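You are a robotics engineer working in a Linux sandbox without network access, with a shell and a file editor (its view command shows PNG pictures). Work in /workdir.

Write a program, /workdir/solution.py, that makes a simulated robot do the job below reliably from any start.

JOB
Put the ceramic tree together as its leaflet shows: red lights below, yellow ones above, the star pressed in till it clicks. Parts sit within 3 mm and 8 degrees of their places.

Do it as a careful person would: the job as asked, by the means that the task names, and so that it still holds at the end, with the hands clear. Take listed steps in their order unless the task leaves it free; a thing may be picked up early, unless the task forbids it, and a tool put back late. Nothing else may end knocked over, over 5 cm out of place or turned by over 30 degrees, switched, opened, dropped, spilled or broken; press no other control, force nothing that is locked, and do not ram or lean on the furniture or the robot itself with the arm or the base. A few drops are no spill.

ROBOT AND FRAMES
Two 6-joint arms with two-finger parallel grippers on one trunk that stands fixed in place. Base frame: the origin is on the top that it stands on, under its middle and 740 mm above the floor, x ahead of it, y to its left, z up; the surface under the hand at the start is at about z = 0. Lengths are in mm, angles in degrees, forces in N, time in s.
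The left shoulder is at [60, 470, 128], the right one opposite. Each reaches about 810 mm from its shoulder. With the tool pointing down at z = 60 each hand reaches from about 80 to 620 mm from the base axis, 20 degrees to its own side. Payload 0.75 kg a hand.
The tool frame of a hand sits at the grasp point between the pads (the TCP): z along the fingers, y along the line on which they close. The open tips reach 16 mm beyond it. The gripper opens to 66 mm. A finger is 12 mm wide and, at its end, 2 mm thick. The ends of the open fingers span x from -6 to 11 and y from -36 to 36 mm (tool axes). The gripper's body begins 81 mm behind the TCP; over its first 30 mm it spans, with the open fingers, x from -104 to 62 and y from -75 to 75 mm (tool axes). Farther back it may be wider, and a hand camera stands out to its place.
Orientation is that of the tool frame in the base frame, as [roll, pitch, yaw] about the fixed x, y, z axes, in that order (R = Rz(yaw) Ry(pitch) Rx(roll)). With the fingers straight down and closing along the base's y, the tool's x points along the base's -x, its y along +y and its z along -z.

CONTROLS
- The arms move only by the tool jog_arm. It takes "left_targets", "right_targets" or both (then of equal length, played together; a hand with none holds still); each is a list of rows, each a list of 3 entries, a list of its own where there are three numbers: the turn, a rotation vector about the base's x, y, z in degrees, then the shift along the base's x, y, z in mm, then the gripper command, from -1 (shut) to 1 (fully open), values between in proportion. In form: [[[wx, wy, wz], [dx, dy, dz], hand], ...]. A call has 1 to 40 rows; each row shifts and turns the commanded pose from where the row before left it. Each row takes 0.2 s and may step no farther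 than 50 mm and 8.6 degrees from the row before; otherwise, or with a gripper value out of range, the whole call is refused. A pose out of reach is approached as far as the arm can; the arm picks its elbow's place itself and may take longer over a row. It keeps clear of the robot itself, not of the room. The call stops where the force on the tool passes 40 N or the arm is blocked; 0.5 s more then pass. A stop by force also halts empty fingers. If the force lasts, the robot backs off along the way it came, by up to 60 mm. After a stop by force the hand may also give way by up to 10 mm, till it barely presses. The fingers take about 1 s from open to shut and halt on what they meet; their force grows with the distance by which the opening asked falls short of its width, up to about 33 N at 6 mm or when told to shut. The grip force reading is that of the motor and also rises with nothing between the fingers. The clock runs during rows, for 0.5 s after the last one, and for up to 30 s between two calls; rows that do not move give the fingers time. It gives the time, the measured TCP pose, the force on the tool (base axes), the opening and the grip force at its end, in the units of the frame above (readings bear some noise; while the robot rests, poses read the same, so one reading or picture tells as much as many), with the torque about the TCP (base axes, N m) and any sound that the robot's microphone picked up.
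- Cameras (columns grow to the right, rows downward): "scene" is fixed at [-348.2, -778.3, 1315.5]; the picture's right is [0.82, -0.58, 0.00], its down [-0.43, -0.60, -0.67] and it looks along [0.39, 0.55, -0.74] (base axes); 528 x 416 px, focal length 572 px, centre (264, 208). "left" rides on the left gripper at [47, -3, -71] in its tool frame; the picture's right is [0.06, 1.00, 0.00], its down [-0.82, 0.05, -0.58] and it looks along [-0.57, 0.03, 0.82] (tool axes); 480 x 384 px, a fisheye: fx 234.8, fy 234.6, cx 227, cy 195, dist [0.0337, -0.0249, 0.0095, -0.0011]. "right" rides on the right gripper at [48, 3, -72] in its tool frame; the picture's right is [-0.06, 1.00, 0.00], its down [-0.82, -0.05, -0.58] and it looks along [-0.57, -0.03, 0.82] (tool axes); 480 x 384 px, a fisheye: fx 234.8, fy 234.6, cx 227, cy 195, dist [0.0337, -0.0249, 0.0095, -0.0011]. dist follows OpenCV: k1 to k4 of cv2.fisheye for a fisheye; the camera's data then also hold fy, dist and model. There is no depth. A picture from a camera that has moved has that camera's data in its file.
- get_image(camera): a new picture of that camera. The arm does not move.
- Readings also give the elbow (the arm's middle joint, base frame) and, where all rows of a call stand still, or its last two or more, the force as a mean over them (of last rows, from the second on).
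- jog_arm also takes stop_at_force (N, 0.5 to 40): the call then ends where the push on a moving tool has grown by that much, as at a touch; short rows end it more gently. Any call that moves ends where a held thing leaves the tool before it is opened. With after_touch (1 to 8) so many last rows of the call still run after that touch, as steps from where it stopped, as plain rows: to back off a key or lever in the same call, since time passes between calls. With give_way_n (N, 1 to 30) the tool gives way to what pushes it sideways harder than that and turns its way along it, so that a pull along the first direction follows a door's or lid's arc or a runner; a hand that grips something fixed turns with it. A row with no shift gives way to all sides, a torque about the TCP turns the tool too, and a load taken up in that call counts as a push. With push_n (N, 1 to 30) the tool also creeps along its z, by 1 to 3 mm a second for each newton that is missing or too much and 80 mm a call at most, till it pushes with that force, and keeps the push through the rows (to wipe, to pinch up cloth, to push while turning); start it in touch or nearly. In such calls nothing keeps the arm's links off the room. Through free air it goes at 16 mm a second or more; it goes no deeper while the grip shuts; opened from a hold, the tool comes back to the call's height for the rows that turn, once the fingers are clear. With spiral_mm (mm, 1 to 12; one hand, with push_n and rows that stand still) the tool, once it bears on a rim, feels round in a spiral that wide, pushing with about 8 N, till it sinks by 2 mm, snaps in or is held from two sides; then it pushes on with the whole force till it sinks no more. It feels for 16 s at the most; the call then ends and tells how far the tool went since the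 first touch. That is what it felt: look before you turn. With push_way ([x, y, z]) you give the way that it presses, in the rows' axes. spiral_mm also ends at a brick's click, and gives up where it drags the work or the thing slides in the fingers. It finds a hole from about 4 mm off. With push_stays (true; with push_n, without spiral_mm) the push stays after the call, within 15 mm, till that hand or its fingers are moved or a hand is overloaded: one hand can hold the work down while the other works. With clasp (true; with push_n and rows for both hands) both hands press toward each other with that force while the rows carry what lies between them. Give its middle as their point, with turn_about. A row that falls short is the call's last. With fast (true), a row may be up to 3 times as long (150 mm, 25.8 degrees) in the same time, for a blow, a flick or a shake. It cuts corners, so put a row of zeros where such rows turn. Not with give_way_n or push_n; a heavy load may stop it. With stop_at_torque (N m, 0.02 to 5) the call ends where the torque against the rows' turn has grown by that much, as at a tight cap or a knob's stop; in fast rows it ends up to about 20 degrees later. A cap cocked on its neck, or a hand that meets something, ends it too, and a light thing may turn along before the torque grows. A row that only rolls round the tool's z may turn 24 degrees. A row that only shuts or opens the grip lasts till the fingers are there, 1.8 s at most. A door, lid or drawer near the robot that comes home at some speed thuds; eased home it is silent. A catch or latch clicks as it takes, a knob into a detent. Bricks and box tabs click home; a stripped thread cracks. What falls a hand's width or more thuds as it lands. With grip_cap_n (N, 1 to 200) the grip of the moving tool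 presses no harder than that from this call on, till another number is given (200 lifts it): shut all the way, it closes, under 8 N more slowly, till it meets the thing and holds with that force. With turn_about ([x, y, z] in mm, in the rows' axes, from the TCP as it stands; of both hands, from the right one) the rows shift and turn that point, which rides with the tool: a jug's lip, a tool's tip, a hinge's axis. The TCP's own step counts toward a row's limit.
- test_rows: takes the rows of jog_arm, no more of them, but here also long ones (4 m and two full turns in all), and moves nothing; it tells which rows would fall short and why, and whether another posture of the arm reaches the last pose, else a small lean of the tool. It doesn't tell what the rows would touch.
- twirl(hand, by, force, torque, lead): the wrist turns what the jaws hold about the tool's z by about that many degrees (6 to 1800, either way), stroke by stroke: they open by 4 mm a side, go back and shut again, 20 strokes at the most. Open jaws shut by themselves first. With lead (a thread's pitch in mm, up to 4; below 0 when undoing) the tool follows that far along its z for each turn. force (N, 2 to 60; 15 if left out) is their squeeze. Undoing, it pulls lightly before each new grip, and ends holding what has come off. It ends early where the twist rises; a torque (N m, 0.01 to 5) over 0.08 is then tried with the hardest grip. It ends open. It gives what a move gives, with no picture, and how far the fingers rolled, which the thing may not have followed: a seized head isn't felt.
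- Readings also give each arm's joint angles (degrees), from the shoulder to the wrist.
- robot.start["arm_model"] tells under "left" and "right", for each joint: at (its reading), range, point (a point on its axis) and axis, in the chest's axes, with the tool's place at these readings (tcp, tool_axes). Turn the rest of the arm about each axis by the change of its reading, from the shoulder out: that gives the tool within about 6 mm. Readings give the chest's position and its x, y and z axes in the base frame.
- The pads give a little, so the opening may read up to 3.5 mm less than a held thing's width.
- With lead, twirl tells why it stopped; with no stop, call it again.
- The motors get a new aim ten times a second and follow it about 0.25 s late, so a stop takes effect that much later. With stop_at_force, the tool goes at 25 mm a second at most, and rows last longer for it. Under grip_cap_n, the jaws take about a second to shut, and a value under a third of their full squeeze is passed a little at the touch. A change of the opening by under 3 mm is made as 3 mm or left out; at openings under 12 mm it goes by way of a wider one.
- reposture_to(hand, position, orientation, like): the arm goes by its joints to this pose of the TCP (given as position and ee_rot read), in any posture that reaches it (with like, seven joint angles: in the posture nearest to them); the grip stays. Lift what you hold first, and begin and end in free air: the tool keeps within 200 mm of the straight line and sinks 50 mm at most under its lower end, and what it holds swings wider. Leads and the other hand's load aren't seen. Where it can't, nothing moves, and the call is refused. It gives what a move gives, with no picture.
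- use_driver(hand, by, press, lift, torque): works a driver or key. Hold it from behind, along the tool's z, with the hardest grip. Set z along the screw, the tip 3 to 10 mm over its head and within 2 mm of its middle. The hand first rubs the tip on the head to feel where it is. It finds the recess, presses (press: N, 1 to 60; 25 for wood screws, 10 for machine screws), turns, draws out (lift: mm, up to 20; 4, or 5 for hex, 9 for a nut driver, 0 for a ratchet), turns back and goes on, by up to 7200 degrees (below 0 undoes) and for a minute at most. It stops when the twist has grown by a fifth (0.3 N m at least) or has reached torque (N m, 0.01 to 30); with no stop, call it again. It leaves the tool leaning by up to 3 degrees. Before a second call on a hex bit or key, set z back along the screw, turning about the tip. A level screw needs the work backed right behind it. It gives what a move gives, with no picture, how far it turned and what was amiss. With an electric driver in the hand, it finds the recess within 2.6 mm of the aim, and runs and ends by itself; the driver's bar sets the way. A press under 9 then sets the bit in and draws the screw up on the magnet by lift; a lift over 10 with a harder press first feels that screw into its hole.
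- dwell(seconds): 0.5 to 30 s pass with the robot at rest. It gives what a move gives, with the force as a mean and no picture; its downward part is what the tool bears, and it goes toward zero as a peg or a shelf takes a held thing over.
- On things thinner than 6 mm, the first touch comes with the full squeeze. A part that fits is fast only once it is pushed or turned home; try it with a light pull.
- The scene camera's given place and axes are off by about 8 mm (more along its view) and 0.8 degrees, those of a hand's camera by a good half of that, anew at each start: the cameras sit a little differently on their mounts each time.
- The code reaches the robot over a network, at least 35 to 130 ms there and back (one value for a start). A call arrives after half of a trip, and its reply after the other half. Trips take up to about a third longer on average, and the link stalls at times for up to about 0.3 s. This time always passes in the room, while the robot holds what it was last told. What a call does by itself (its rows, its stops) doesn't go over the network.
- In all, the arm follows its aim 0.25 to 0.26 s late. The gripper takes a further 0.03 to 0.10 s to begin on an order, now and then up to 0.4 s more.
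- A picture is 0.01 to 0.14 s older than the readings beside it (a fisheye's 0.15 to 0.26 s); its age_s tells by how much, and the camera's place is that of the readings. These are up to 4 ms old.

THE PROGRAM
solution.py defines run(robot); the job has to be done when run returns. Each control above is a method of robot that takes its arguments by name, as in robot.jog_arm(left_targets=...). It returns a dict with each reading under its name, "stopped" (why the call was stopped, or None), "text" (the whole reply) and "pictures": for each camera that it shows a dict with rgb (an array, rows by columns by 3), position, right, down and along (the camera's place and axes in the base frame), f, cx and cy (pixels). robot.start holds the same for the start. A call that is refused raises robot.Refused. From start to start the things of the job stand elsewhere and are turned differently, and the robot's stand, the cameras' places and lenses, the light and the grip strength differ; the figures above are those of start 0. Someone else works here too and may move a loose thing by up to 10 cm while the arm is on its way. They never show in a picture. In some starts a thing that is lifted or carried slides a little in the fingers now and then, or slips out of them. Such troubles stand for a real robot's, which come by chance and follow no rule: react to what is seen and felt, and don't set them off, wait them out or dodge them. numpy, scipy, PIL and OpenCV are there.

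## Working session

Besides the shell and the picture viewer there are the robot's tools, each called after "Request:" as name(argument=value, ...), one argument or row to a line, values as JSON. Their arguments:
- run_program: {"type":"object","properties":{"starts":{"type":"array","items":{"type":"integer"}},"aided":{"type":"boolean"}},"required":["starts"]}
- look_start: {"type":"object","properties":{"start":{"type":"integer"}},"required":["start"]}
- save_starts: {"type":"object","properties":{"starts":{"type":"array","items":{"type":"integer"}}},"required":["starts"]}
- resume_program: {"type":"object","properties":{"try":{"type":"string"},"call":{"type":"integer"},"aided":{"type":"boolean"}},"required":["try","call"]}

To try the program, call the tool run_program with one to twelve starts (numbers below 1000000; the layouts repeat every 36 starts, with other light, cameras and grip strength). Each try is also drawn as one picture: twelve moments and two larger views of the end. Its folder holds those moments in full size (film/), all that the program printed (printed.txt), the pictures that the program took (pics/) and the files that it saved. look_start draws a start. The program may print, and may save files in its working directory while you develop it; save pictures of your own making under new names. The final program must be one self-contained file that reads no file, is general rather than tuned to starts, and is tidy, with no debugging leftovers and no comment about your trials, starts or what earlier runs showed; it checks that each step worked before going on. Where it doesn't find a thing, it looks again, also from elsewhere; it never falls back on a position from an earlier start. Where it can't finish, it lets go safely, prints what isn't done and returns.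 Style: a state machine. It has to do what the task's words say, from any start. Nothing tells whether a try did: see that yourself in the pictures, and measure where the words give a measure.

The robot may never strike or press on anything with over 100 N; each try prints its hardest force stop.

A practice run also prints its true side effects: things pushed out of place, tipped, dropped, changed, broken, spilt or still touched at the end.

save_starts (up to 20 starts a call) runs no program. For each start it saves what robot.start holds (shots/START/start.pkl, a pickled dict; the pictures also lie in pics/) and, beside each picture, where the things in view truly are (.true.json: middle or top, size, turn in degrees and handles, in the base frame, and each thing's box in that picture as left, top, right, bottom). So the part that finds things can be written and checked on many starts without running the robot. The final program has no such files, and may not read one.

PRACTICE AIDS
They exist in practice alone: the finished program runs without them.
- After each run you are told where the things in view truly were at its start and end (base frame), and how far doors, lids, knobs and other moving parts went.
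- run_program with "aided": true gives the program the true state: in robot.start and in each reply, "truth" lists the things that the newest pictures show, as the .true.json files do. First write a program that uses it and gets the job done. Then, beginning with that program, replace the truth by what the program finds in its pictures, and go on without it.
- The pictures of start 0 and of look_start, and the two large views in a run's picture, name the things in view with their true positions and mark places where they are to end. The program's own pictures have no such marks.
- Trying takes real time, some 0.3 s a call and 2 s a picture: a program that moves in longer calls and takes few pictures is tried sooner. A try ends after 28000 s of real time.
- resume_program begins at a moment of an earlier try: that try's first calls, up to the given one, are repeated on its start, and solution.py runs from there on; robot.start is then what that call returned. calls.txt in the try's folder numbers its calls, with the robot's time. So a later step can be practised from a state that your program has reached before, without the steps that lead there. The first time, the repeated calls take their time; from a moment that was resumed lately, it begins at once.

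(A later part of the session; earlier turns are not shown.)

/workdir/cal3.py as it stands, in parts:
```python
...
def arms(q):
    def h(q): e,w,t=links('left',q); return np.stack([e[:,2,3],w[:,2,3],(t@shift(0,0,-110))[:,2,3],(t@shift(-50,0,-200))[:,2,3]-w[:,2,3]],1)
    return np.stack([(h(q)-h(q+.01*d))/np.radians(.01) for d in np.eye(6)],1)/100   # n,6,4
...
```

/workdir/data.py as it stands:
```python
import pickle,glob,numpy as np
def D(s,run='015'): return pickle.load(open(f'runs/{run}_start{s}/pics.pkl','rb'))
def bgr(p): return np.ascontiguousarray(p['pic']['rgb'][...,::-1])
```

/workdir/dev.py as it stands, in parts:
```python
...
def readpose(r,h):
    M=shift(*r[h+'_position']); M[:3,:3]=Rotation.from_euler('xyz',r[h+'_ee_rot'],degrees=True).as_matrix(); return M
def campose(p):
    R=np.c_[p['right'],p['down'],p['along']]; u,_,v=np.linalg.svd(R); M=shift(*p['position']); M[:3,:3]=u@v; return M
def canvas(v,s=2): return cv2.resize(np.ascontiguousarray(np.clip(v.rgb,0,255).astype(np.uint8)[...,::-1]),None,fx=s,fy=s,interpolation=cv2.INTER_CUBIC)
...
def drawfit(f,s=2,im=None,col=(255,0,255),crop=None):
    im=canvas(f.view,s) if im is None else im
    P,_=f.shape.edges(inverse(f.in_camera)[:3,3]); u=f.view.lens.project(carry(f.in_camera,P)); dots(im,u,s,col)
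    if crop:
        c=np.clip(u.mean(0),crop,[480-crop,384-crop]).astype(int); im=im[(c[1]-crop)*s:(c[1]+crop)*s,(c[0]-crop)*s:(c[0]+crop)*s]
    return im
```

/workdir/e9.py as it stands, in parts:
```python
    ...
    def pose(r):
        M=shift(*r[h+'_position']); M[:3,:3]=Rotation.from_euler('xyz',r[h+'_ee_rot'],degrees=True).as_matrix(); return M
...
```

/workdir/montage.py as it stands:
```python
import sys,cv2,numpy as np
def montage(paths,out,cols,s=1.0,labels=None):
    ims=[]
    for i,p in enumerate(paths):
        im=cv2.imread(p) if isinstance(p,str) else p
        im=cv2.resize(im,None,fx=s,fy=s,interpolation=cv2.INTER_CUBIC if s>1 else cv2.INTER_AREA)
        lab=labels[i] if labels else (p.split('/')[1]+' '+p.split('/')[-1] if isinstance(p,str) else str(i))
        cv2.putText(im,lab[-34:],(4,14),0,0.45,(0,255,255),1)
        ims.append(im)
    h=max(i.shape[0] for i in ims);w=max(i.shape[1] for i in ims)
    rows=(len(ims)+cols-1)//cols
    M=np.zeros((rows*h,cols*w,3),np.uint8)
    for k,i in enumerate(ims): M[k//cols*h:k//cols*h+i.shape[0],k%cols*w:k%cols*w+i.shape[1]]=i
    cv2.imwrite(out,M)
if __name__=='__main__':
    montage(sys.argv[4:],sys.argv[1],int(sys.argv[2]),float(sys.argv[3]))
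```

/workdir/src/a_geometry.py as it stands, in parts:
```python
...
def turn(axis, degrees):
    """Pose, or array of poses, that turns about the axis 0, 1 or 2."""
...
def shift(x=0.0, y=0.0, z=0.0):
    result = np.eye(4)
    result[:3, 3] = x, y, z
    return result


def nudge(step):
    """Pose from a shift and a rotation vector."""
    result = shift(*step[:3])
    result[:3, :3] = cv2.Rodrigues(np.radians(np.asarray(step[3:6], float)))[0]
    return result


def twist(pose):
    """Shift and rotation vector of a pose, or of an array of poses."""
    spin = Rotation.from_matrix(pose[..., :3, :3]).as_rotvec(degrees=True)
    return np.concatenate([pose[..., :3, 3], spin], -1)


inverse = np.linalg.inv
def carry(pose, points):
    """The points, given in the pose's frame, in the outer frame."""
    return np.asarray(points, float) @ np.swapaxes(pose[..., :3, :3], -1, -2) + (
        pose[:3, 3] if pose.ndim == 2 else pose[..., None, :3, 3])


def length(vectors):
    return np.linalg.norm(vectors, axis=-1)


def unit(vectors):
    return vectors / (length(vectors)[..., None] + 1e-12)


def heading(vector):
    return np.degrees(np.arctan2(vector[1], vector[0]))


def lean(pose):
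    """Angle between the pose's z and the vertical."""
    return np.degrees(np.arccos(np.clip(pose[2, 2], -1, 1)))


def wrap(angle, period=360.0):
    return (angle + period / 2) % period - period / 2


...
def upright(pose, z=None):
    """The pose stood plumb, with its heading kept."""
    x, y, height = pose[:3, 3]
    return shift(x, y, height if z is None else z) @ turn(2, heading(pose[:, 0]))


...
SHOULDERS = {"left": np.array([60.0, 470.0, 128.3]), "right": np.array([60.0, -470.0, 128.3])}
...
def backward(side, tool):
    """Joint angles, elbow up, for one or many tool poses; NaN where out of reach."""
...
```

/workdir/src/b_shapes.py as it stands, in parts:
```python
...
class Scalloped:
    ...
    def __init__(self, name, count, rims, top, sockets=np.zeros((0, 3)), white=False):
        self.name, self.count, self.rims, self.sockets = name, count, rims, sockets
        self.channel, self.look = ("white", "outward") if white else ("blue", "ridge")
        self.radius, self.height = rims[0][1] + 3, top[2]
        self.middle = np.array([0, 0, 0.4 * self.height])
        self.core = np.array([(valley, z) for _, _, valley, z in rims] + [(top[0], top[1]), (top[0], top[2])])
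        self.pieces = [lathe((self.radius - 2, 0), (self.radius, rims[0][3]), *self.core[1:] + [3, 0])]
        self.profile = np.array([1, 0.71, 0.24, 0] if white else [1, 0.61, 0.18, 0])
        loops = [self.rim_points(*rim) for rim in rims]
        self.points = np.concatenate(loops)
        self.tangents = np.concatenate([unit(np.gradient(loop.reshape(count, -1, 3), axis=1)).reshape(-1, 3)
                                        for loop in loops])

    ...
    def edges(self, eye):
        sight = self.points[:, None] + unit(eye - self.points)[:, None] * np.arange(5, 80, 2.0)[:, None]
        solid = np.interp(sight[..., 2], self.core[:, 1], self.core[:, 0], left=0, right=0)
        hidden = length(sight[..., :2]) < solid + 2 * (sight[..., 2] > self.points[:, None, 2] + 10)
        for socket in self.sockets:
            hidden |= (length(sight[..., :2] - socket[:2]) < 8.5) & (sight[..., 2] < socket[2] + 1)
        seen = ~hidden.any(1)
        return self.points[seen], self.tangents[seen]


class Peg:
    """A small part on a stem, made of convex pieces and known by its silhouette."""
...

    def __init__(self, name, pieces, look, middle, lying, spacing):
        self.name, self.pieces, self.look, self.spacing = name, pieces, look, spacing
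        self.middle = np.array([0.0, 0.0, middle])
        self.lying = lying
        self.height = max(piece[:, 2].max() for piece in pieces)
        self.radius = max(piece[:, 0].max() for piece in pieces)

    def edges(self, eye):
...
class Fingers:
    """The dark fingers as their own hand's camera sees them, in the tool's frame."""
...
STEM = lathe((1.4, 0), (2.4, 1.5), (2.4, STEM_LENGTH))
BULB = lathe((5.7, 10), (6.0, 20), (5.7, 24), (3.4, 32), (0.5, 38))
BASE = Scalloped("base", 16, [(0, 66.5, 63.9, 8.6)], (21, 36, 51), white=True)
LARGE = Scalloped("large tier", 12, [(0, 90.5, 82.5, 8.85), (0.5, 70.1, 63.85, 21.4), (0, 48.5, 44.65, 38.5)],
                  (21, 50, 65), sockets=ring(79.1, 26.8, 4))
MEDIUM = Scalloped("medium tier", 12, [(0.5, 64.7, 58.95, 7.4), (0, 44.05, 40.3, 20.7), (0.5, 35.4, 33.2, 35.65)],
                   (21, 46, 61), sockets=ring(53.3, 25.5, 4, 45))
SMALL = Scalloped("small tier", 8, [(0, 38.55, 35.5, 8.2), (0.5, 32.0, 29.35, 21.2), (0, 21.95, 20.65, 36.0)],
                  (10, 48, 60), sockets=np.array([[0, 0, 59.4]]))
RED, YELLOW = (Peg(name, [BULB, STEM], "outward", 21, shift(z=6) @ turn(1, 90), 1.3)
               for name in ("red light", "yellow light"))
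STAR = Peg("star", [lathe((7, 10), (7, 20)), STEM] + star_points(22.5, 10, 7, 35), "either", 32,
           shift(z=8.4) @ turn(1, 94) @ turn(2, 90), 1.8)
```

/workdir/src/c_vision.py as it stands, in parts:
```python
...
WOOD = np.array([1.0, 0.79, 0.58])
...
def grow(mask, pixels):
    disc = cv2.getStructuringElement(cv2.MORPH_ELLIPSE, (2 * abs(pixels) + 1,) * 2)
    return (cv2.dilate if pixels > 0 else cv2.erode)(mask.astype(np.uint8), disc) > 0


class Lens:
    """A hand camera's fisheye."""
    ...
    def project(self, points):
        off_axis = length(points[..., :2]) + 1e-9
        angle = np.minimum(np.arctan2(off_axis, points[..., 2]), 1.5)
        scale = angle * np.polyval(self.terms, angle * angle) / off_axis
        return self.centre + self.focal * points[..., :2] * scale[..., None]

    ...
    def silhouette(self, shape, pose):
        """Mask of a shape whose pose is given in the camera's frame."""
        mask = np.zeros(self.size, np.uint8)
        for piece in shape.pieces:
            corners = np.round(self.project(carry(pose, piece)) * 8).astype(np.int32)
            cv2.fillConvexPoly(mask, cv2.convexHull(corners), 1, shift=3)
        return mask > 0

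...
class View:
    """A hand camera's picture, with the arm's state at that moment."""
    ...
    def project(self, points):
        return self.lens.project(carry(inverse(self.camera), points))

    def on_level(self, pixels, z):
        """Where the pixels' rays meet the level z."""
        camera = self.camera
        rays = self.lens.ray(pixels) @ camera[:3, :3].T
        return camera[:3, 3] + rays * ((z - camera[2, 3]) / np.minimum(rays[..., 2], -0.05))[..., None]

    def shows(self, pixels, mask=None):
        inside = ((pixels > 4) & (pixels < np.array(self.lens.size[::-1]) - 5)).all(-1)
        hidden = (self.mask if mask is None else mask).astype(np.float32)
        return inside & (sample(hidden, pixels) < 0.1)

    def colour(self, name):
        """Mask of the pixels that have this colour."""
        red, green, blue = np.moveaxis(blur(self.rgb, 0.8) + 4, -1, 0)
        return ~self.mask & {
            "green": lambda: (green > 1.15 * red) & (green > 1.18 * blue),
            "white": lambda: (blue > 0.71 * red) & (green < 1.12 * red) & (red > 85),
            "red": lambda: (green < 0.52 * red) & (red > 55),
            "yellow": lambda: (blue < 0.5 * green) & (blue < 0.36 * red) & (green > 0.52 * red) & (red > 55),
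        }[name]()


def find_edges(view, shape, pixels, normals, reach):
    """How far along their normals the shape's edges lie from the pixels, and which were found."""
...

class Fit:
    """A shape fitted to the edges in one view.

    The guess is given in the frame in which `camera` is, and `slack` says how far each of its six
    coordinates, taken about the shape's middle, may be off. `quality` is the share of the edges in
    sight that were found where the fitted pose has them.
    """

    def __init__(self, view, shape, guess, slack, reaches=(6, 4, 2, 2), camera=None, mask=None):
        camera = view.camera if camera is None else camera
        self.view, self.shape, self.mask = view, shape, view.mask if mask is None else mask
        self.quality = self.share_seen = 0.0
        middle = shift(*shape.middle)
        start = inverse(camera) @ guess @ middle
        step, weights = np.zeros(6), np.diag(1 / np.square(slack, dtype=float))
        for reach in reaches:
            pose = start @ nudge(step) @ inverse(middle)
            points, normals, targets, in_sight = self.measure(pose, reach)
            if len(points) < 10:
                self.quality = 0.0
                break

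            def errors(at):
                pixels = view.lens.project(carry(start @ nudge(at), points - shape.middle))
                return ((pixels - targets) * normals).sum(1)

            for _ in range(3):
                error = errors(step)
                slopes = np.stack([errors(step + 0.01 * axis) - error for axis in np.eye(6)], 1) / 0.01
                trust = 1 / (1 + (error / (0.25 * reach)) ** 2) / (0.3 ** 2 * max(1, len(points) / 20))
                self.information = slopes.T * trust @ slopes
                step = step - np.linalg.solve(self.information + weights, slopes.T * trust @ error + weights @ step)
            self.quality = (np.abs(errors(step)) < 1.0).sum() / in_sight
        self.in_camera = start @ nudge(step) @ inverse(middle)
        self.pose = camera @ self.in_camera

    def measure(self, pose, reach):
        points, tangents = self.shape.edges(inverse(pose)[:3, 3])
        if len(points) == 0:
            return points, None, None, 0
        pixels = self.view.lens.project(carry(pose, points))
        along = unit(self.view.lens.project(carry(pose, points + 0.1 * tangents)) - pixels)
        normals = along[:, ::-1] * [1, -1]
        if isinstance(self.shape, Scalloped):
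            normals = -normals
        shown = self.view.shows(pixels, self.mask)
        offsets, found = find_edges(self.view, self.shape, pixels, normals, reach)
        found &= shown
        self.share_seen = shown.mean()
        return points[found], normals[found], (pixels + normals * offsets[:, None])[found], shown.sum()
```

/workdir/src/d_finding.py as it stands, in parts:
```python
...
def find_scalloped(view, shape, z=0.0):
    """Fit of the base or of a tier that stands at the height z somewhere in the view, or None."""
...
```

View /workdir/tmp/a.png

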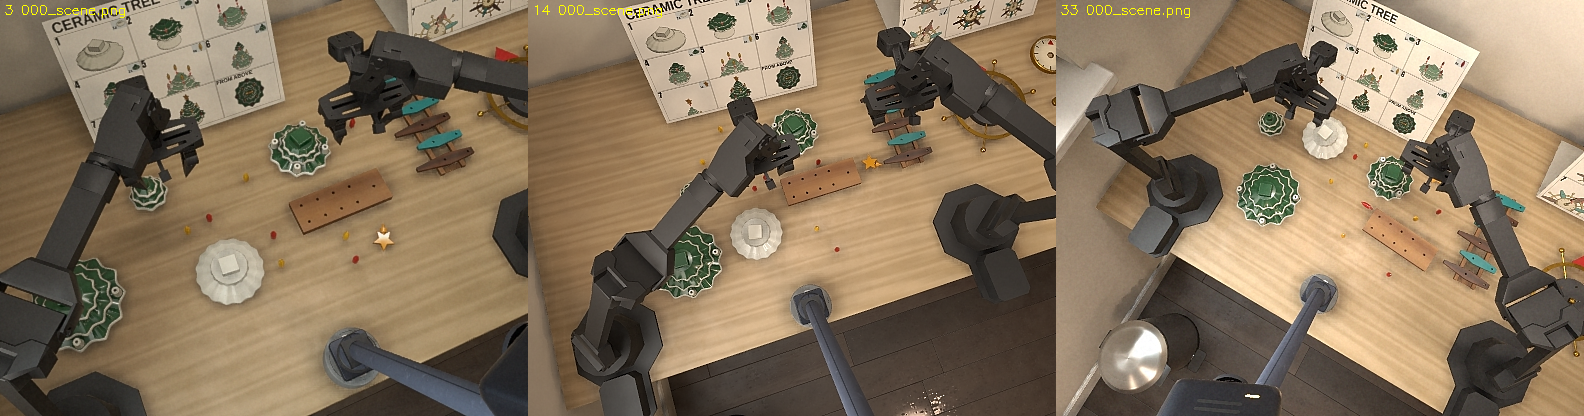

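```bash
cd /workdir; python - <<'EOF'
s=open('src/a_geometry.py').read()
a=s.index('def nudge('); b=s.index('def twist(')
s=s[:a]+'''def nudge(step):
    """Pose, or array of poses, from a shift and a rotation vector."""
    step = np.asarray(step, float)
    result = np.zeros(step.shape[:-1] + (4, 4))
    result[..., :3, :3] = Rotation.from_rotvec(step[..., 3:], degrees=True).as_matrix()
    result[..., :3, 3], result[..., 3, 3] = step[..., :3], 1
    return result


'''+s[b:]
s+='''

class Calibration:
    """How far each arm's shoulder and joints lie from their readings.

    It is learnt from sightings of landmarks: parts that stand plumb at a known height.
    """

    SPREAD = np.array([5, 2, 1, 0.2, 0.4, 0.7, 0.5, 0.5, 2.2, 2.0, 2.5])
    SIGHTING_FLOOR = np.diag(np.square([0.15, 0.15, 0.25, 0.1, 0.1, 0.1]))

    def __init__(self):
        self.errors = {side: np.zeros(len(self.SPREAD)) for side in SHOULDERS}
        self.sightings = {side: [] for side in SHOULDERS}
        self.landmarks = []

    @staticmethod
    def shoulder_error(side, errors):
        return shift(*SHOULDERS[side]) @ nudge(np.r_[errors[:5], 0]) @ shift(*-SHOULDERS[side])

    def links(self, side, joints, errors=None):
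        errors = self.errors[side] if errors is None else errors
        shoulder = self.shoulder_error(side, errors)
        return [shoulder @ link for link in links(side, joints + errors[5:])]

    def joints_for(self, side, tool):
        errors = self.errors[side]
        return backward(side, inverse(self.shoulder_error(side, errors)) @ tool) - errors[5:]

    def add_landmark(self, pose):
        self.landmarks.append(pose)
        return len(self.landmarks) - 1

    def add_sighting(self, side, joints, landmark, in_tool, information):
        weight = np.linalg.cholesky(inverse(inverse(information + 1e-4 * np.eye(6)) + self.SIGHTING_FLOOR)).T
        self.sightings[side].append((joints, landmark, inverse(in_tool), weight))

    def solve(self):
        count = len(self.SPREAD)
        seen = {side: [np.array(column) for column in zip(*rows)] for side, rows in self.sightings.items() if rows}

        def unpack(x):
            moves = np.zeros((len(self.landmarks), 6))
            moves[:, [0, 1, 5]] = x[2 * count:].reshape(-1, 3)
            return dict(zip(SHOULDERS, x[:2 * count].reshape(2, -1))), np.array(self.landmarks) @ nudge(moves)

        def misfit(x):
            errors, landmarks = unpack(x)
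            terms = [error / self.SPREAD for error in errors.values()] + [x[2 * count:] / 100]
            for side, (joints, index, tool_seen, weight) in seen.items():
                gap = twist(tool_seen @ inverse(self.links(side, joints, errors[side])[2]) @ landmarks[index])
                terms.append(weight @ gap[..., None])
            return np.concatenate([term.ravel() for term in terms])

        x = np.concatenate([*self.errors.values(), np.zeros(3 * len(self.landmarks))])
        for tolerance in (40, 8, 3):
            error = misfit(x)
            slopes = np.stack([misfit(x + 1e-3 * axis) - error for axis in np.eye(len(x))], 1) / 1e-3
            trust = np.r_[np.ones(len(x)), 1 / (1 + (error[len(x):] / tolerance) ** 2)]
            x = x - np.linalg.solve(slopes.T * trust @ slopes, slopes.T * trust @ error)
        self.errors, landmarks = unpack(x)
        self.landmarks = list(landmarks)
'''
open('src/a_geometry.py','w').write(s)

s=open('src/c_vision.py').read()
a=s.index('class Fit:')
s=s[:a]+'''class Fit:
    """A shape fitted to the edges in one view or in several; the last one is the main view.

    `slack` says how far each of the guess's six coordinates, taken about the shape's middle, may be
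    off. `quality` is the share of the edges in sight that were found where the fitted pose has
    them. A fit `in_hand` is made in the tool's frame, and looks at what the hand holds, too.
    """

    def __init__(self, views, shape, guess, slack, reaches=(6, 4, 2, 2), in_hand=False):
        views = views if isinstance(views, list) else [views]
        self.view, self.shape, self.in_hand = views[-1], shape, in_hand
        self.information = np.zeros((6, 6))
        cameras = [inverse(view.arm.mount if in_hand else view.camera) for view in views]
        start, back = guess @ shift(*shape.middle), shift(*-shape.middle)
        step, weights = np.zeros(6), np.diag(1 / np.square(slack, dtype=float))
        probes = 0.01 * np.eye(7, 6, -1)

        def errors(steps):
            return np.concatenate([
                ((view.lens.project(carry(camera @ start @ nudge(steps) @ back, points)) - targets) * normals).sum(-1)
                for view, camera, (points, normals, targets) in zip(views, cameras, found)], -1)

        for reach in reaches:
            found = [self.measure(view, camera @ start @ nudge(step) @ back, reach) for view, camera in zip(views, cameras)]
            count = len(found[-1][0])
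            if count < 10:
                break
            for _ in range(3):
                error, *probed = errors(step + probes)
                slopes = (probed - error) / 0.01
                trust = 1 / (1 + (error / (0.25 * reach)) ** 2) / (0.3 ** 2 * max(1, count / 20))
                self.information = slopes * trust @ slopes.T
                step = step - np.linalg.solve(self.information + weights, slopes * trust @ error + weights @ step)
        self.quality = (np.abs(errors(step)[-count:]) < 1.0).sum() / self.in_sight if count >= 10 else 0.0
        self.pose = start @ nudge(step) @ back
        self.in_camera = cameras[-1] @ self.pose

    def measure(self, view, pose, reach):
        """The shape's edge points that were found in the view, with their normals and their pixels."""
        points, tangents = self.shape.edges(inverse(pose)[:3, 3])
        pixels = view.lens.project(carry(pose, points))
        along = unit(view.lens.project(carry(pose, points + 0.1 * tangents)) - pixels)
        normals = along[:, ::-1] * [1, -1]
        mask = view.lens.dark_corners if isinstance(self.shape, Fingers) else view.hand_mask if self.in_hand else view.mask
        shown = view.shows(pixels, mask)
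        offsets, found = find_edges(view, self.shape, pixels, normals, reach)
        found &= shown
        self.in_sight, self.share_seen = shown.sum(), shown.mean()
        return points[found], normals[found], (pixels + normals * offsets[:, None])[found]
'''
open('src/c_vision.py','w').write(s)
s=open('src/b_shapes.py').read()
s=s.replace("self.tangents = np.concatenate([unit(np.gradient(","self.tangents = np.concatenate([-unit(np.gradient(")
s=s.replace("        seen = ~hidden.any(1)\n","        seen = ~hidden.any(1) | hidden.any(1).all()\n")
open('src/b_shapes.py','w').write(s)
EOF
cat > off.py <<'EOF'
from dev import *
from data import *
SH={'tree base':BASE,'large tree tier':LARGE,'medium tree tier':MEDIUM,'small tree tier':SMALL}
PG={'red peg light':RED,'yellow peg light':YELLOW,'star':STAR}
class FA:
    load=None
    def __init__(s,h,P,cal):
        s.side=h; s.cal=cal; p=P[0]; s.lens=Lens(p['pic']); s.white_balance=np.ones(3); s.mount=inverse(readpose(p['read'],h))@campose(p['pic'])
        v=s.view(p); f=Fit(v,Fingers(v.opening),np.eye(4),[4,4,6,.4,.4,.4],(24,16,10,6,3,2),in_hand=True); s.mount=inverse(f.in_camera); s.fit=f
        px=np.concatenate([(lambda v:v.rgb[~v.mask])(s.view(p)) for p in P[:3]]); px=px[px[:,0]>60]
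        ratio=px/px[:,:1]; warm=ratio[:,2]<np.percentile(ratio[:,2],70); s.raw=np.median(px[warm],0)
        s.white_balance=180*WOOD/s.raw
    def tool_at(s,q): return s.cal.links(s.side,q)[2]
    def view(s,p):
        s.joints=backward(s.side,readpose(p['read'],s.side)); s.opening=p['read'][s.side+'_opening']; v=View(s,p['pic']['rgb']); v.p=p; return v
STARTS=(0,7,12,22,33,34)
def tpose(t): return shift(t['centre'][0],t['centre'][1],0)@turn(2,t['yaw'])
def setup(s,tags=None,say=False):
    P,T=D(s); cal=Calibration(); arms={h:FA(h,[p for p in P if p['hand']==h],cal) for h in ('left','right')}
    V=[arms[p['hand']].view(p) for p in P]; lm={}
    for v in V:
        if tags and v.p['tag'] not in tags: continue
        for n,sh in SH.items():
            if v.p['tag'] not in ('survey',n): continue
            f=find_scalloped(v,sh)
            if f is None or f.quality<.8: continue
            mid=shift(*sh.middle)
            if n not in lm: lm[n]=cal.add_landmark(upright(f.pose,0)@mid)
            Lm=cal.landmarks[lm[n]]; d=heading(Lm[:,0])-heading(f.pose[:,0])
            if length(Lm[:2,3]-f.pose[:2,3])>45: print('far',n); continue
            f=Fit(v,sh,f.pose@turn(2,d-wrap(d,360/sh.count)),(9,9,9,5,5,5),(3,2))
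            cal.add_sighting(v.arm.side,v.joints,lm[n],v.arm.mount@f.in_camera@mid,f.information)
        if lm: cal.solve()
    if say:
        for t in T:
            if t['name'] in lm: print(s,t['name'],cal.landmarks[lm[t['name']]][:2,3]-t['centre'][:2],end=' | ')
        print()
    return V,T,cal,lm
EOF
cat > t3.py <<'EOF'
from off import *
import time
ALL={}
for s in STARTS:
    t0=time.time(); V,T,c1,l1=setup(s,['survey'],True); V,T,c2,l2=setup(s,None,True); ALL[s]=(c2,l2)
    for h in ('left','right'):
        q=np.array([v.joints for v in V if v.arm.side==h and v.p['tag']!='start']); e=twist(inverse(c1.links(h,q)[2])@c2.links(h,q)[2]); print('  ',h,len(c1.sightings[h]),len(c2.sightings[h]),e.std(0),np.abs(e).max(0))
    print(time.time()-t0)
pickle.dump(ALL,open('tmp/cal.pkl','wb'))
EOF
python t3.py
```

```text
far tree base
0 tree base [-6.06  0.84] | 0 large tree tier [-6.91  1.39] | 0 medium tree tier [-5.76  2.18] | 0 small tree tier [-6.58  2.07] | 
far tree base
0 tree base [-4.75  1.74] | 0 large tree tier [-6.04  2.08] | 0 medium tree tier [-4.76  2.47] | 0 small tree tier [-5.18  2.87] | 
   left 8 28 [0.21 0.2  0.39 0.07 0.19 0.06] [0.65 0.66 0.97 0.3  0.3  0.19]
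   right 4 4 [0.54 0.6  0.16 0.07 0.03 0.02] [1.15 1.23 0.63 0.11 0.09 0.13]
7.899381875991821
7 tree base [0.47 4.07] | 7 large tree tier [-3.34  5.08] | 7 medium tree tier [2.91 8.5 ] | 7 small tree tier [-1.05  8.06] | 
7 tree base [0.71 3.83] | 7 large tree tier [-3.09  4.63] | 7 medium tree tier [3.45 7.03] | 7 small tree tier [-0.53  7.47] | 
   left 9 23 [0.63 0.41 0.19 0.06 0.09 0.02] [1.15 1.14 0.82 0.18 0.21 0.07]
   right 4 9 [0.72 0.91 1.03 0.15 0.13 0.08] [1.14 1.75 3.33 0.36 0.25 0.23]
6.972142696380615
12 tree base [ 2.91 -1.45] | 12 large tree tier [ 2.35 -1.66] | 12 medium tree tier [ 2.52 -1.08] | 12 small tree tier [ 2.05 -1.07] | 
12 tree base [ 3.04 -0.94] | 12 large tree tier [ 2.38 -1.24] | 12 medium tree tier [ 2.72 -0.74] | 12 small tree tier [ 2.24 -0.73] | 
   left 10 30 [0.24 0.31 0.19 0.03 0.05 0.04] [0.7  0.77 0.55 0.1  0.1  0.13]
   right 2 2 [0.2  0.27 0.05 0.04 0.01 0.01] [0.38 0.44 0.34 0.05 0.05 0.07]
7.808150053024292
22 tree base [3.54 1.56] | 22 large tree tier [1.34 2.  ] | 22 medium tree tier [5.23 2.16] | 22 small tree tier [3.6  1.59] | 
22 tree base [4.89 2.01] | 22 large tree tier [2.63 2.21] | 22 medium tree tier [6.24 2.01] | 22 small tree tier [4.89 2.05] | 
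   left 6 21 [0.3  0.52 0.57 0.08 0.16 0.04] [0.96 0.98 0.94 0.25 0.24 0.14]
   right 4 10 [0.55 0.65 0.38 0.07 0.12 0.04] [1.31 1.45 1.35 0.22 0.18 0.22]
7.704579591751099
33 tree base [ 5.21 -4.35] | 33 medium tree tier [ 4.03 -4.18] | 33 small tree tier [ 6.54 -3.76] | 
33 tree base [ 6.58 -3.44] | 33 large tree tier [ 7.63 -1.41] | 33 medium tree tier [ 5.24 -4.11] | 33 small tree tier [ 7.85 -2.74] | 
   left 10 27 [0.61 0.32 0.32 0.08 0.04 0.03] [1.04 1.   1.24 0.14 0.15 0.09]
   right 4 9 [0.33 0.25 0.36 0.09 0.07 0.06] [0.66 0.8  0.73 0.19 0.16 0.18]
8.638082504272461
far tree base
34 tree base [ 3.23 -0.32] | 34 large tree tier [ 3.77 -0.38] | 34 medium tree tier [ 2.99 -0.11] | 34 small tree tier [ 3.19 -1.17] | 
far tree base
34 tree base [ 4.   -0.28] | 34 large tree tier [4.68 0.04] | 34 medium tree tier [ 4.03 -0.8 ] | 34 small tree tier [ 4.47 -1.06] | 
   left 9 24 [0.29 0.49 0.23 0.06 0.05 0.04] [1.11 0.93 1.05 0.13 0.14 0.13]
   right 5 11 [0.47 0.19 0.18 0.04 0.04 0.02] [0.92 0.74 1.54 0.11 0.1  0.11]
7.340292453765869
```

```bash
cd /workdir; cat >> off.py <<'EOF'
def quick(s):
    P,T=D(s); cal,lm=pickle.load(open('tmp/cal.pkl','rb'))[s]; arms={h:FA(h,[p for p in P if p['hand']==h],cal) for h in ('left','right')}
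    A=np.array([t['centre'][:2] for t in T if t['name'] in lm]); B=np.array([cal.landmarks[lm[t['name']]][:2,3] for t in T if t['name'] in lm])
    a,b=A-A.mean(0),B-B.mean(0); ang=np.degrees(np.arctan2((a[:,0]*b[:,1]-a[:,1]*b[:,0]).sum(),(a*b).sum()))
    G=shift(*B.mean(0))@turn(2,ang)@shift(*-A.mean(0))
    return [arms[p['hand']].view(p) for p in P],T,G
def crop(v,pt,r=36,s=4,im=None):
    im=canvas(v,s) if im is None else im; c=np.clip(v.project(pt),r,[480-r,384-r]).astype(int); return im[(c[1]-r)*s:(c[1]+r)*s,(c[0]-r)*s:(c[0]+r)*s]
EOF
cat > t3.py <<'EOF'
from off import *
ims=[];ims2=[]
for s in STARTS:
    V,T,G=quick(s)
    for v in V:
        if v.p['tag'] in PG and (v.arm.side=='left' or v.p['tag']=='star'):
            t=v.p['target']; (ims if v.p['tag']=='star' else ims2).append(crop(v,carry(G,t['centre']),50 if v.p['tag']=='star' else 36,3 if v.p['tag']=='star' else 4))
    print(s,[(t['name'][:3],t['centre'],t['tilt'],t['yaw'],t['foot_top_z']) for t in T if t['name'] in PG and t['tilt']])
print(len(ims),len(ims2))
montage(ims[:24],'tmp/a.png',6,.9); montage(ims2[:36],'tmp/b.png',6,.8)
EOF
python t3.py
```

```text
0 [('sta', [223.0, -173.0, 6.0], 94, -113.0, [-3.0, 15.0])]
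7 [('sta', [341.0, 149.0, 6.0], 94, 95.0, [-3.0, 15.0])]
12 [('sta', [152.0, 2.0, 6.0], 94, 127.0, [-3.0, 15.0])]
22 [('sta', [336.0, -37.0, 6.0], 94, 91.0, [-3.0, 15.0])]
33 [('red', [274.0, 1.0, 6.0], 89, -5.0, [-3.0, 15.0]), ('sta', [448.0, -133.0, 6.0], 94, -102.0, [-3.0, 15.0])]
34 [('yel', [361.0, -202.0, 6.0], 89, 91.0, [-3.0, 15.0]), ('sta', [124.0, -13.0, 6.0], 94, -95.0, [-3.0, 15.0])]
21 33
```

View /workdir/tmp/a.png

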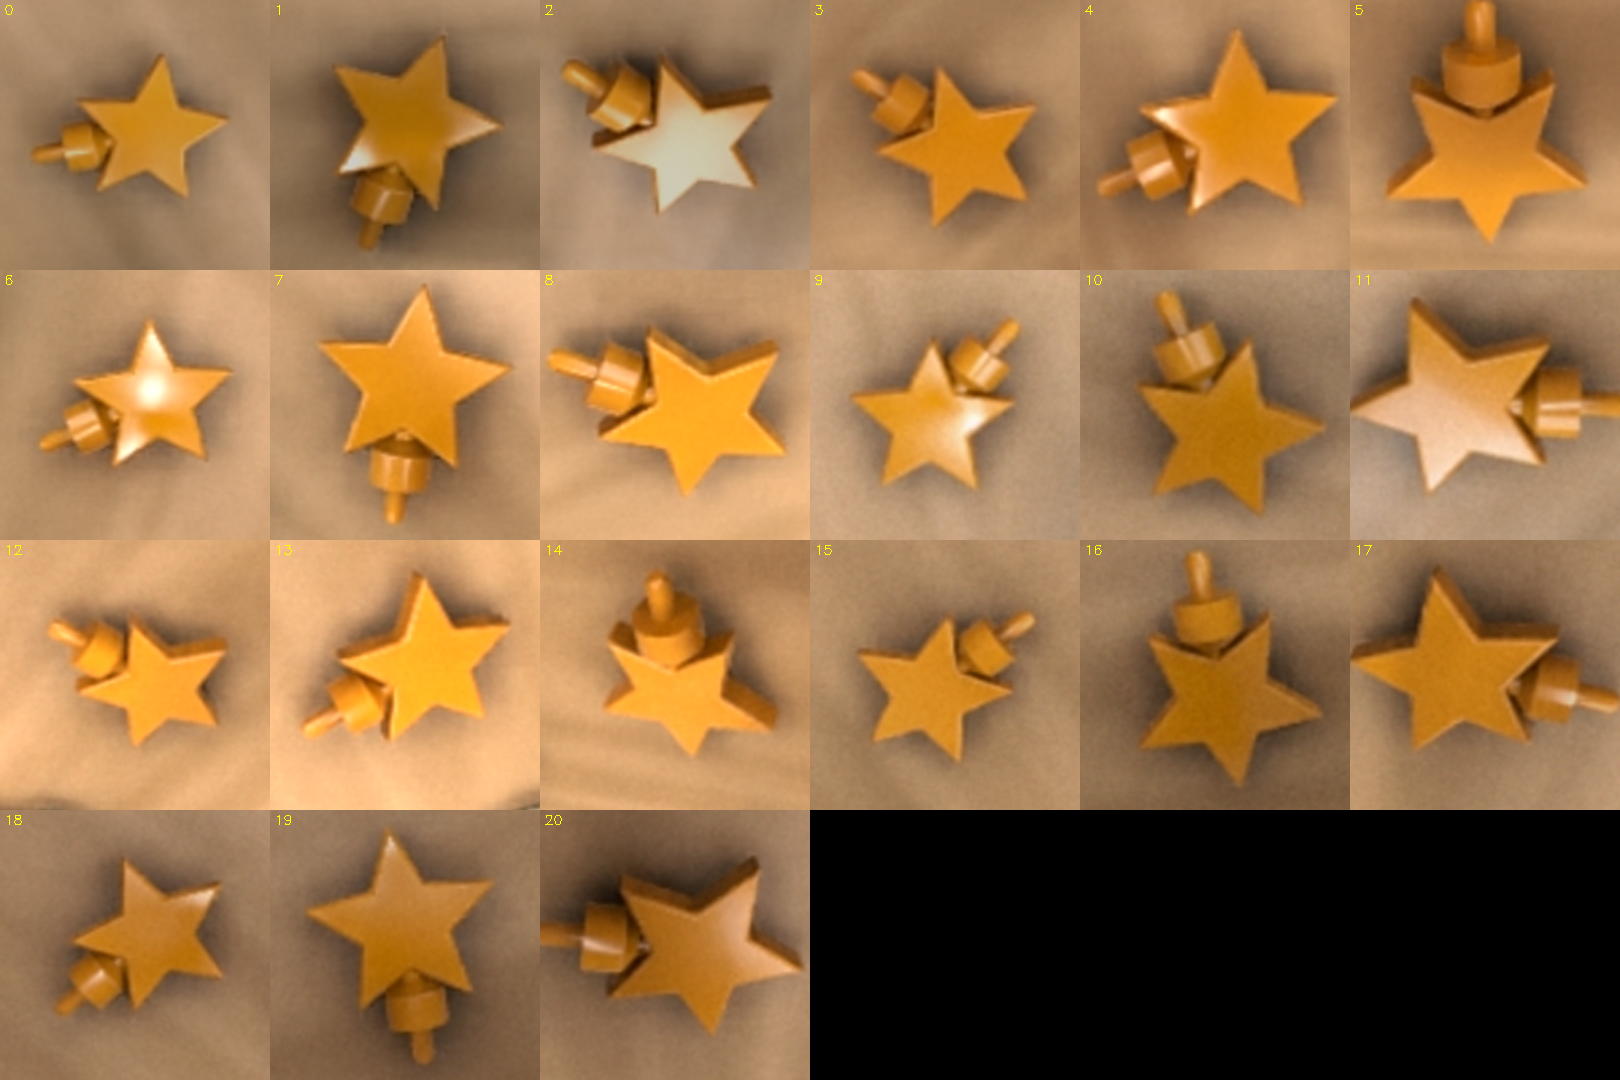

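View /workdir/tmp/b.png

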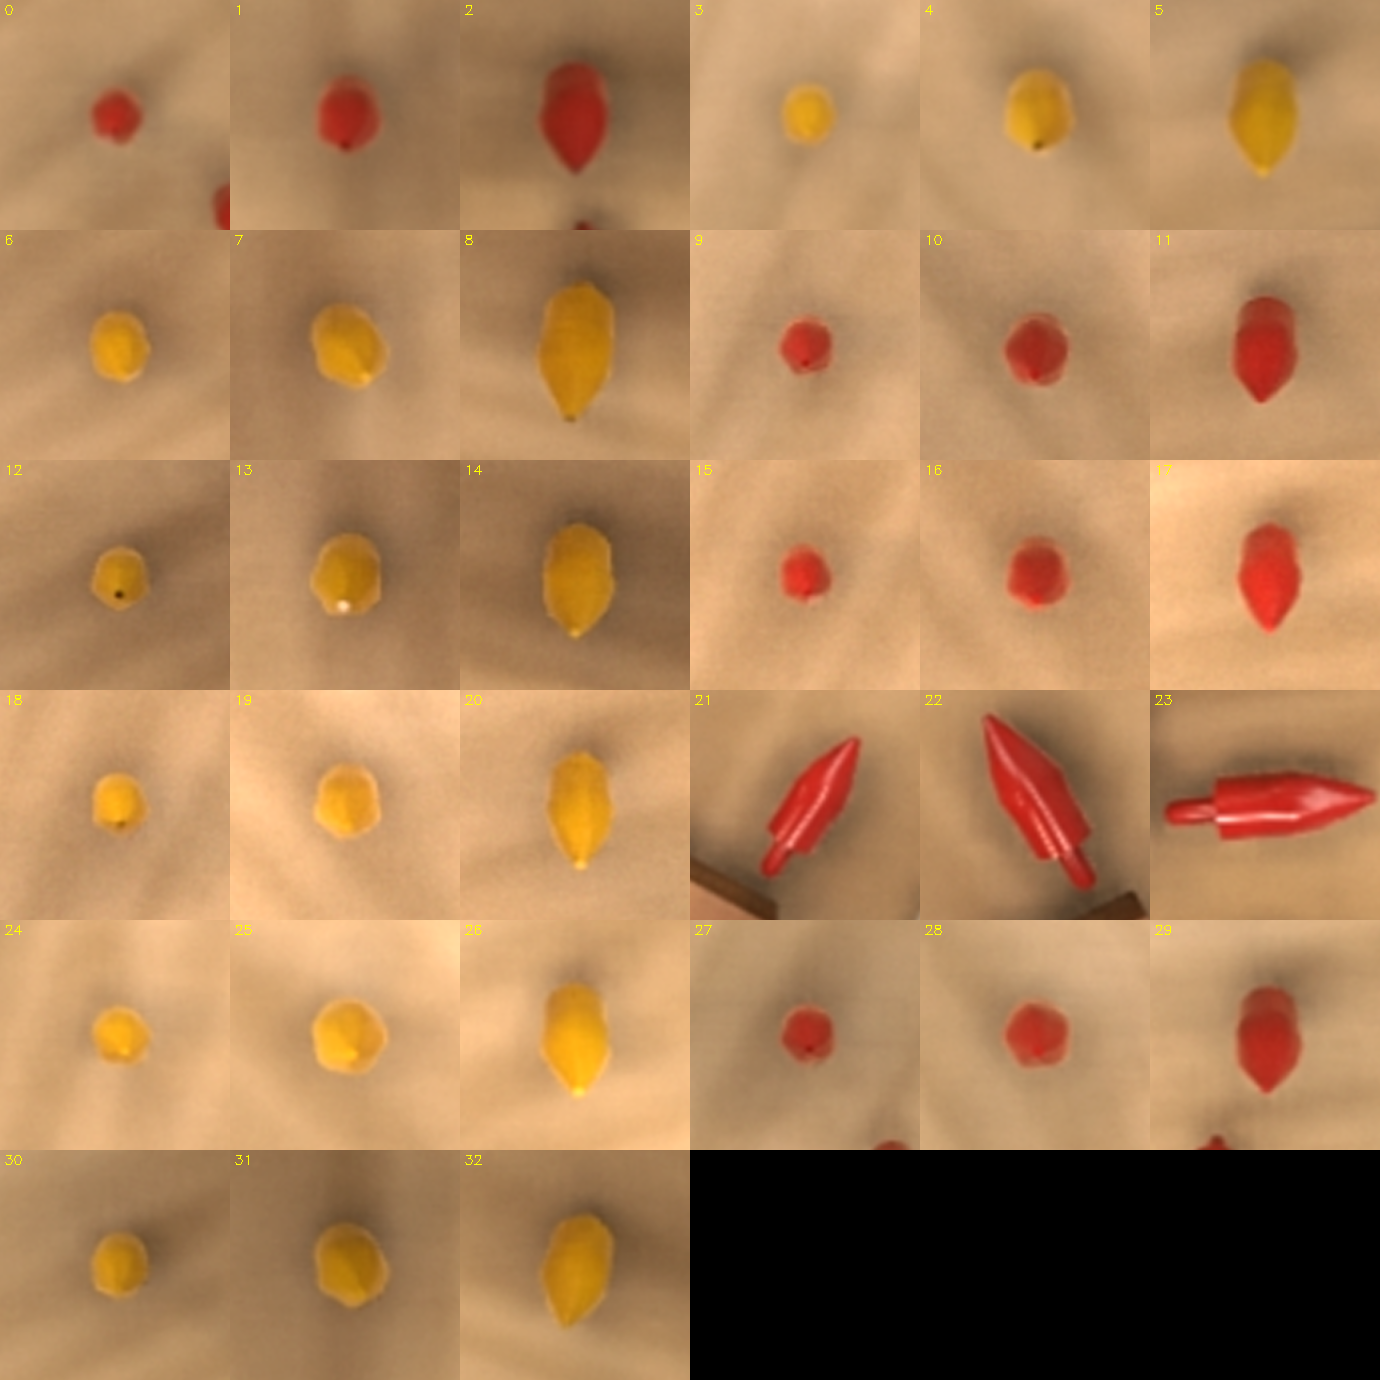

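```bash
cd /workdir; cat >> src/d_finding.py <<'EOF'


def centroid(mask):
    moments = cv2.moments(mask.astype(np.uint8), True)
    return np.array([moments["m10"], moments["m01"]]) / max(moments["m00"], 1)


def peg_blobs(view, shape):
    """Masks of the blobs on wood that have about this peg's colour and size, each with its place."""
    count, labels, stats, middles = cv2.connectedComponentsWithStats(view.colour(shape.colour).astype(np.uint8))
    wood = view.colour("wood")
    for label in range(1, count):
        place = view.on_level(middles[label], 7 if shape is STAR else 17)
        distance = length(place - view.camera[:3, 3])
        area = stats[label, cv2.CC_STAT_AREA] * (distance / view.lens.focal[0]) ** 2
        if distance < 560 and shape.area[0] < area < shape.area[1]:
            blob = labels == label
            surround = grow(blob, 5) & ~grow(blob, 2)
            if wood[surround].mean() > 0.55:
                yield blob, place


def resting_slack(pose, along, up, tilt, yaw):
    """Slack in a pose's own axes, from that along the table, up from it, in tilt and in yaw."""
    vertical = np.abs(pose[2, :3]) > 0.7
    return np.r_[np.where(vertical, up, along), np.where(vertical, yaw, tilt)]


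def resting_guesses(view, shape, blob, place):
    """The peg's resting poses, standing or lying, with the best match to the blob first."""
    rests = [turn(2, yaw) @ shape.lying for yaw in range(0, 360, 12)] + [np.eye(4)] * (shape is not STAR)
    camera, guesses = inverse(view.camera), []
    for rest in rests:
        middle = carry(rest, shape.middle)
        pose = shift(*(place - middle)[:2]) @ rest
        for _ in range(2):
            outline = view.lens.silhouette(shape, camera @ pose) & ~view.mask
            seen, drawn = view.on_level(np.array([[centroid(blob), centroid(outline)]]), middle[2])[0]
            pose = shift(*seen - drawn) @ pose
        guesses.append(((outline & blob).sum() / (outline | blob).sum(), pose))
    return [pose for _, pose in sorted(guesses, key=lambda guess: -guess[0])]


def fit_peg(view, shape, blob, place):
    """The best fit of a resting peg to this blob."""
    fits = [Fit(view, shape, pose, resting_slack(pose, 3, 0.5, 0.5, 8), (4, 3, 2))
            for pose in resting_guesses(view, shape, blob, place)[:8]]
    return max(fits, key=lambda fit: fit.quality)
EOF
python - <<'EOF'
s=open('/workdir/src/b_shapes.py').read()
s=s.replace("""    def __init__(self, name, pieces, look, middle, lying, spacing):
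        self.name, self.pieces, self.look, self.spacing = name, pieces, look, spacing
""","""    def __init__(self, name, colour, area, pieces, look, middle, lying, spacing):
        self.name, self.colour, self.area = name, colour, area
        self.pieces, self.look, self.spacing = pieces, look, spacing
""")
s=s.replace("""RED, YELLOW = (Peg(name, [BULB, STEM], "outward", 21, shift(z=6) @ turn(1, 90), 1.3)
               for name in ("red light", "yellow light"))
STAR = Peg("star", [""","""RED, YELLOW = (Peg(colour + " light", colour, (55, 400), [BULB, STEM], "outward", 21, shift(z=5.6) @ turn(1, 89), 1.3)
               for colour in ("red", "yellow"))
STAR = Peg("star", "yellow", (400, 1200), [""")
open('/workdir/src/b_shapes.py','w').write(s)
s=open('/workdir/src/c_vision.py').read()
s=s.replace('''            "red": lambda''','''            "wood": lambda: (blue < 0.71 * red) & (blue > 0.36 * red) & (green < red) & (green > 0.55 * red),
            "red": lambda''')
open('/workdir/src/c_vision.py','w').write(s)
EOF
cat > t3.py <<'EOF'
from off import *
import time
ims=[];ims2=[];out=[]
for s in STARTS:
    V,T,G=quick(s)
    for i,v in enumerate(V):
        if v.p['tag'] in PG:
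            t=v.p['target']; sh=PG[t['name']]; c=carry(G,t['centre']); t0=time.time()
            B=[b for b in peg_blobs(v,sh) if length(b[1][:2]-c[:2])<25]
            if not B: print('no blob',s,i,sh.name); continue
            f=fit_peg(v,sh,*B[0]); m=carry(f.pose,[0,0,sh.height/2]); out.append((s,i,sh.name,f.pose))
            print(s,v.arm.side[0],sh.name[:3],'q%.2f'%f.quality,m-c,'lean %.0f'%lean(f.pose),'yaw %.1f'%wrap(heading(f.pose[:,2])-t['yaw'],90) if t['tilt'] else '','%.2fs'%(time.time()-t0),end='\n' if len(out)%3==0 else ' | ')
            if sh is STAR: ims.append(crop(v,c,50,3,drawfit(f,3)))
            elif len(out)%3==0 or t['tilt']: ims2.append(crop(v,c,30,5,drawfit(f,5)))
pickle.dump(out,open('tmp/pegs.pkl','wb'))
montage(ims[:12]+ims2[:18],'tmp/a.png',6,.9)
EOF
python t3.py
```

```text
0 l red q0.90 [-0.49 -0.17 -0.12] lean 0  0.08s | 0 l red q1.00 [ 0.21  0.64 -0.13] lean 0  0.08s | 0 l red q1.00 [-1.17 -0.93 -0.1 ] lean 0  0.08s
0 l yel q1.00 [-0.19  0.36 -0.26] lean 1  0.08s | 0 l yel q0.91 [ 0.64  0.7  -0.33] lean 1  0.08s | 0 l yel q1.00 [-1.23 -0.09 -0.26] lean 0  0.08s
0 r sta q0.74 [ 1.85 -1.72  0.44] lean 94 yaw -0.2 0.12s | 0 r sta q0.66 [ 1.56 -1.49  0.41] lean 94 yaw 0.2 0.13s | no blob 0 39 star
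0 r red q1.00 [ 0.52 -1.99 -0.12] lean 0  0.07s
0 r red q0.94 [ 0.18 -1.43 -0.5 ] lean 0  0.07s | 0 r red q1.00 [ 1.71 -2.91 -0.19] lean 0  0.08s | 0 r yel q0.90 [ 1.03 -1.83 -0.31] lean 1  0.08s
0 r yel q1.00 [ 0.17 -1.46 -0.14] lean 0  0.08s | 0 r yel q0.94 [ 2.64 -2.72 -0.33] lean 0  0.08s | 7 l sta q0.87 [-1.23 -0.11  0.17] lean 94 yaw 0.9 0.12s
7 l sta q0.34 [ 2.1  -0.48  0.25] lean 94 yaw -5.2 0.12s | 7 l sta q0.89 [-1.04 -0.76 -0.62] lean 94 yaw 1.1 0.12s | 7 l yel q0.97 [-0.43  0.55 -0.11] lean 0  0.08s
7 l yel q1.00 [-0.04  0.77 -0.14] lean 0  0.08s | 7 l yel q1.00 [-0.38 -0.35 -0.34] lean 0  0.08s | 7 r red q0.87 [-0.51 -0.47 -0.34] lean 1  0.08s
7 r red q0.91 [-0.96  0.1  -0.11] lean 0  0.08s | 7 r red q1.00 [-0.39 -1.13 -0.09] lean 0  0.08s | 7 r yel q1.00 [-0.26 -1.15 -0.11] lean 0  0.08s
7 r yel q1.00 [-0.96 -0.73 -0.41] lean 1  0.08s | 7 r yel q0.94 [ 0.14 -1.34 -0.08] lean 0  0.08s | 12 l sta q0.76 [-1.22 -0.08  0.45] lean 94 yaw 0.1 0.13s
12 l sta q0.83 [ 0.09 -0.59  0.14] lean 94 yaw -0.4 0.12s | 12 l sta q0.86 [-1.68 -0.57 -0.12] lean 94 yaw -0.1 0.13s | 12 l red q0.94 [-0.22  0.23 -0.1 ] lean 0  0.08s
12 l red q1.00 [-0.21  0.07 -0.09] lean 0  0.08s | 12 l red q1.00 [-0.92 -0.05  0.01] lean 0  0.08s | 12 l yel q1.00 [ 0.28  0.12 -0.21] lean 0  0.08s
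12 l yel q0.94 [0.18 0.38 0.03] lean 1  0.08s | 12 l yel q1.00 [-0.08 -0.08 -0.43] lean 0  0.08s | 12 r sta q0.48 [ 1.88 -1.78  0.4 ] lean 94 yaw 2.4 0.13s
12 r sta q0.87 [-0.19 -0.9  -0.35] lean 94 yaw -0.4 0.13s | no blob 12 42 star
12 r red q1.00 [ 0.35 -0.42 -0.07] lean 0  0.08s | 12 r red q0.94 [ 0.19  0.42 -0.12] lean 0  0.08s
12 r red q0.98 [ 1.2  -0.72 -0.16] lean 0  0.08s | 12 r yel q1.00 [ 0.54 -1.11 -0.23] lean 0  0.08s | 12 r yel q1.00 [-0.15 -1.14 -0.09] lean 0  0.08s
no blob 12 48 yellow light
22 l sta q0.82 [-1.1   1.12 -0.1 ] lean 94 yaw -0.2 0.13s | 22 l sta q0.80 [-0.22  1.15 -0.31] lean 94 yaw -0.1 0.13s | 22 l sta q0.95 [-0.59  0.18 -1.01] lean 95 yaw -0.1 0.13s
22 l red q0.84 [-0.8   0.87 -0.14] lean 0  0.08s | 22 l red q0.94 [ 0.39  0.82 -0.17] lean 0  0.08s | 22 l red q1.00 [-0.78  0.38 -0.37] lean 0  0.08s
22 l yel q0.88 [ 0.19  1.36 -0.36] lean 1  0.08s | 22 l yel q0.84 [ 0.78  1.17 -0.16] lean 0  0.08s | 22 l yel q1.00 [-0.33  0.77 -0.28] lean 0  0.08s
22 r sta q0.85 [-0.04  0.05 -0.01] lean 94 yaw -0.7 0.13s | 22 r sta q0.90 [-0.39  0.35 -0.21] lean 94 yaw -0.0 0.13s | 22 r sta q0.82 [ 0.1  -0.06 -0.74] lean 94 yaw -0.7 0.13s
22 r red q1.00 [-0.8  -1.18 -0.06] lean 0  0.08s | 22 r red q1.00 [-1.06 -0.41 -0.09] lean 0  0.08s | 22 r red q0.98 [ 0.42 -1.25 -0.18] lean 0  0.08s
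22 r yel q1.00 [ 0.68  0.21 -6.09] lean 0  0.08s | 22 r yel q1.00 [ 0.48 -0.67 -5.91] lean 0  0.08s | 22 r yel q0.59 [-0.72  2.04 -5.91] lean 0  0.08s
33 l red q1.00 [ 0.47  0.83 -0.33] lean 89 yaw -0.2 0.08s | 33 l red q1.00 [ 0.82  0.6  -0.45] lean 89 yaw -0.2 0.08s | 33 l red q1.00 [-0.31  0.29 -0.76] lean 89 yaw -0.1 0.08s
33 l yel q1.00 [ 0.61  0.44 -0.16] lean 1  0.08s | 33 l yel q1.00 [ 0.48  0.11 -0.13] lean 0  0.08s | 33 l yel q1.00 [-0.57 -0.01 -0.31] lean 0  0.08s
33 r sta q0.84 [ 0.22 -0.65  0.28] lean 94 yaw -0.8 0.13s | 33 r sta q0.66 [ 0.24 -0.26  0.33] lean 94 yaw -0.5 0.13s | 33 r sta q0.40 [ 2.87 -1.02  0.47] lean 94 yaw -2.3 0.13s
33 r red q1.00 [ 0.21 -0.87 -0.14] lean 89 yaw -0.2 0.08s | 33 r red q1.00 [ 0.08 -0.78 -0.12] lean 89 yaw -0.5 0.08s | 33 r red q1.00 [ 0.53 -1.38 -0.33] lean 89 yaw -0.7 0.08s
33 r yel q1.00 [-0.1  -1.16 -0.23] lean 1  0.08s | 33 r yel q1.00 [-0.58 -1.05 -0.13] lean 0  0.08s | 33 r yel q0.97 [ 0.91 -1.78 -0.13] lean 0  0.08s
34 l red q0.97 [-0.14  0.62 -0.17] lean 0  0.08s | 34 l red q1.00 [ 0.39  0.45 -0.15] lean 0  0.08s | 34 l red q1.00 [-0.56  0.37 -0.24] lean 0  0.08s
34 l yel q1.00 [-0.13  0.71 -0.09] lean 0  0.08s | 34 l yel q0.97 [ 0.61  0.96 -0.14] lean 0  0.08s | 34 l yel q1.00 [-0.35 -0.27 -0.13] lean 0  0.08s
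34 r yel q1.00 [-0.06 -0.74 -0.41] lean 89 yaw -2.5 0.08s | 34 r yel q1.00 [-0.41 -0.4  -0.42] lean 89 yaw -2.3 0.08s | 34 r yel q1.00 [ 0.31 -0.9  -0.14] lean 89 yaw -3.3 0.08s
34 r red q1.00 [-0.73 -1.16 -0.11] lean 0  0.08s | 34 r red q1.00 [-1.09 -0.87 -0.18] lean 0  0.08s | 34 r red q0.96 [ 0.25 -0.96 -0.17] lean 0  0.08s
```

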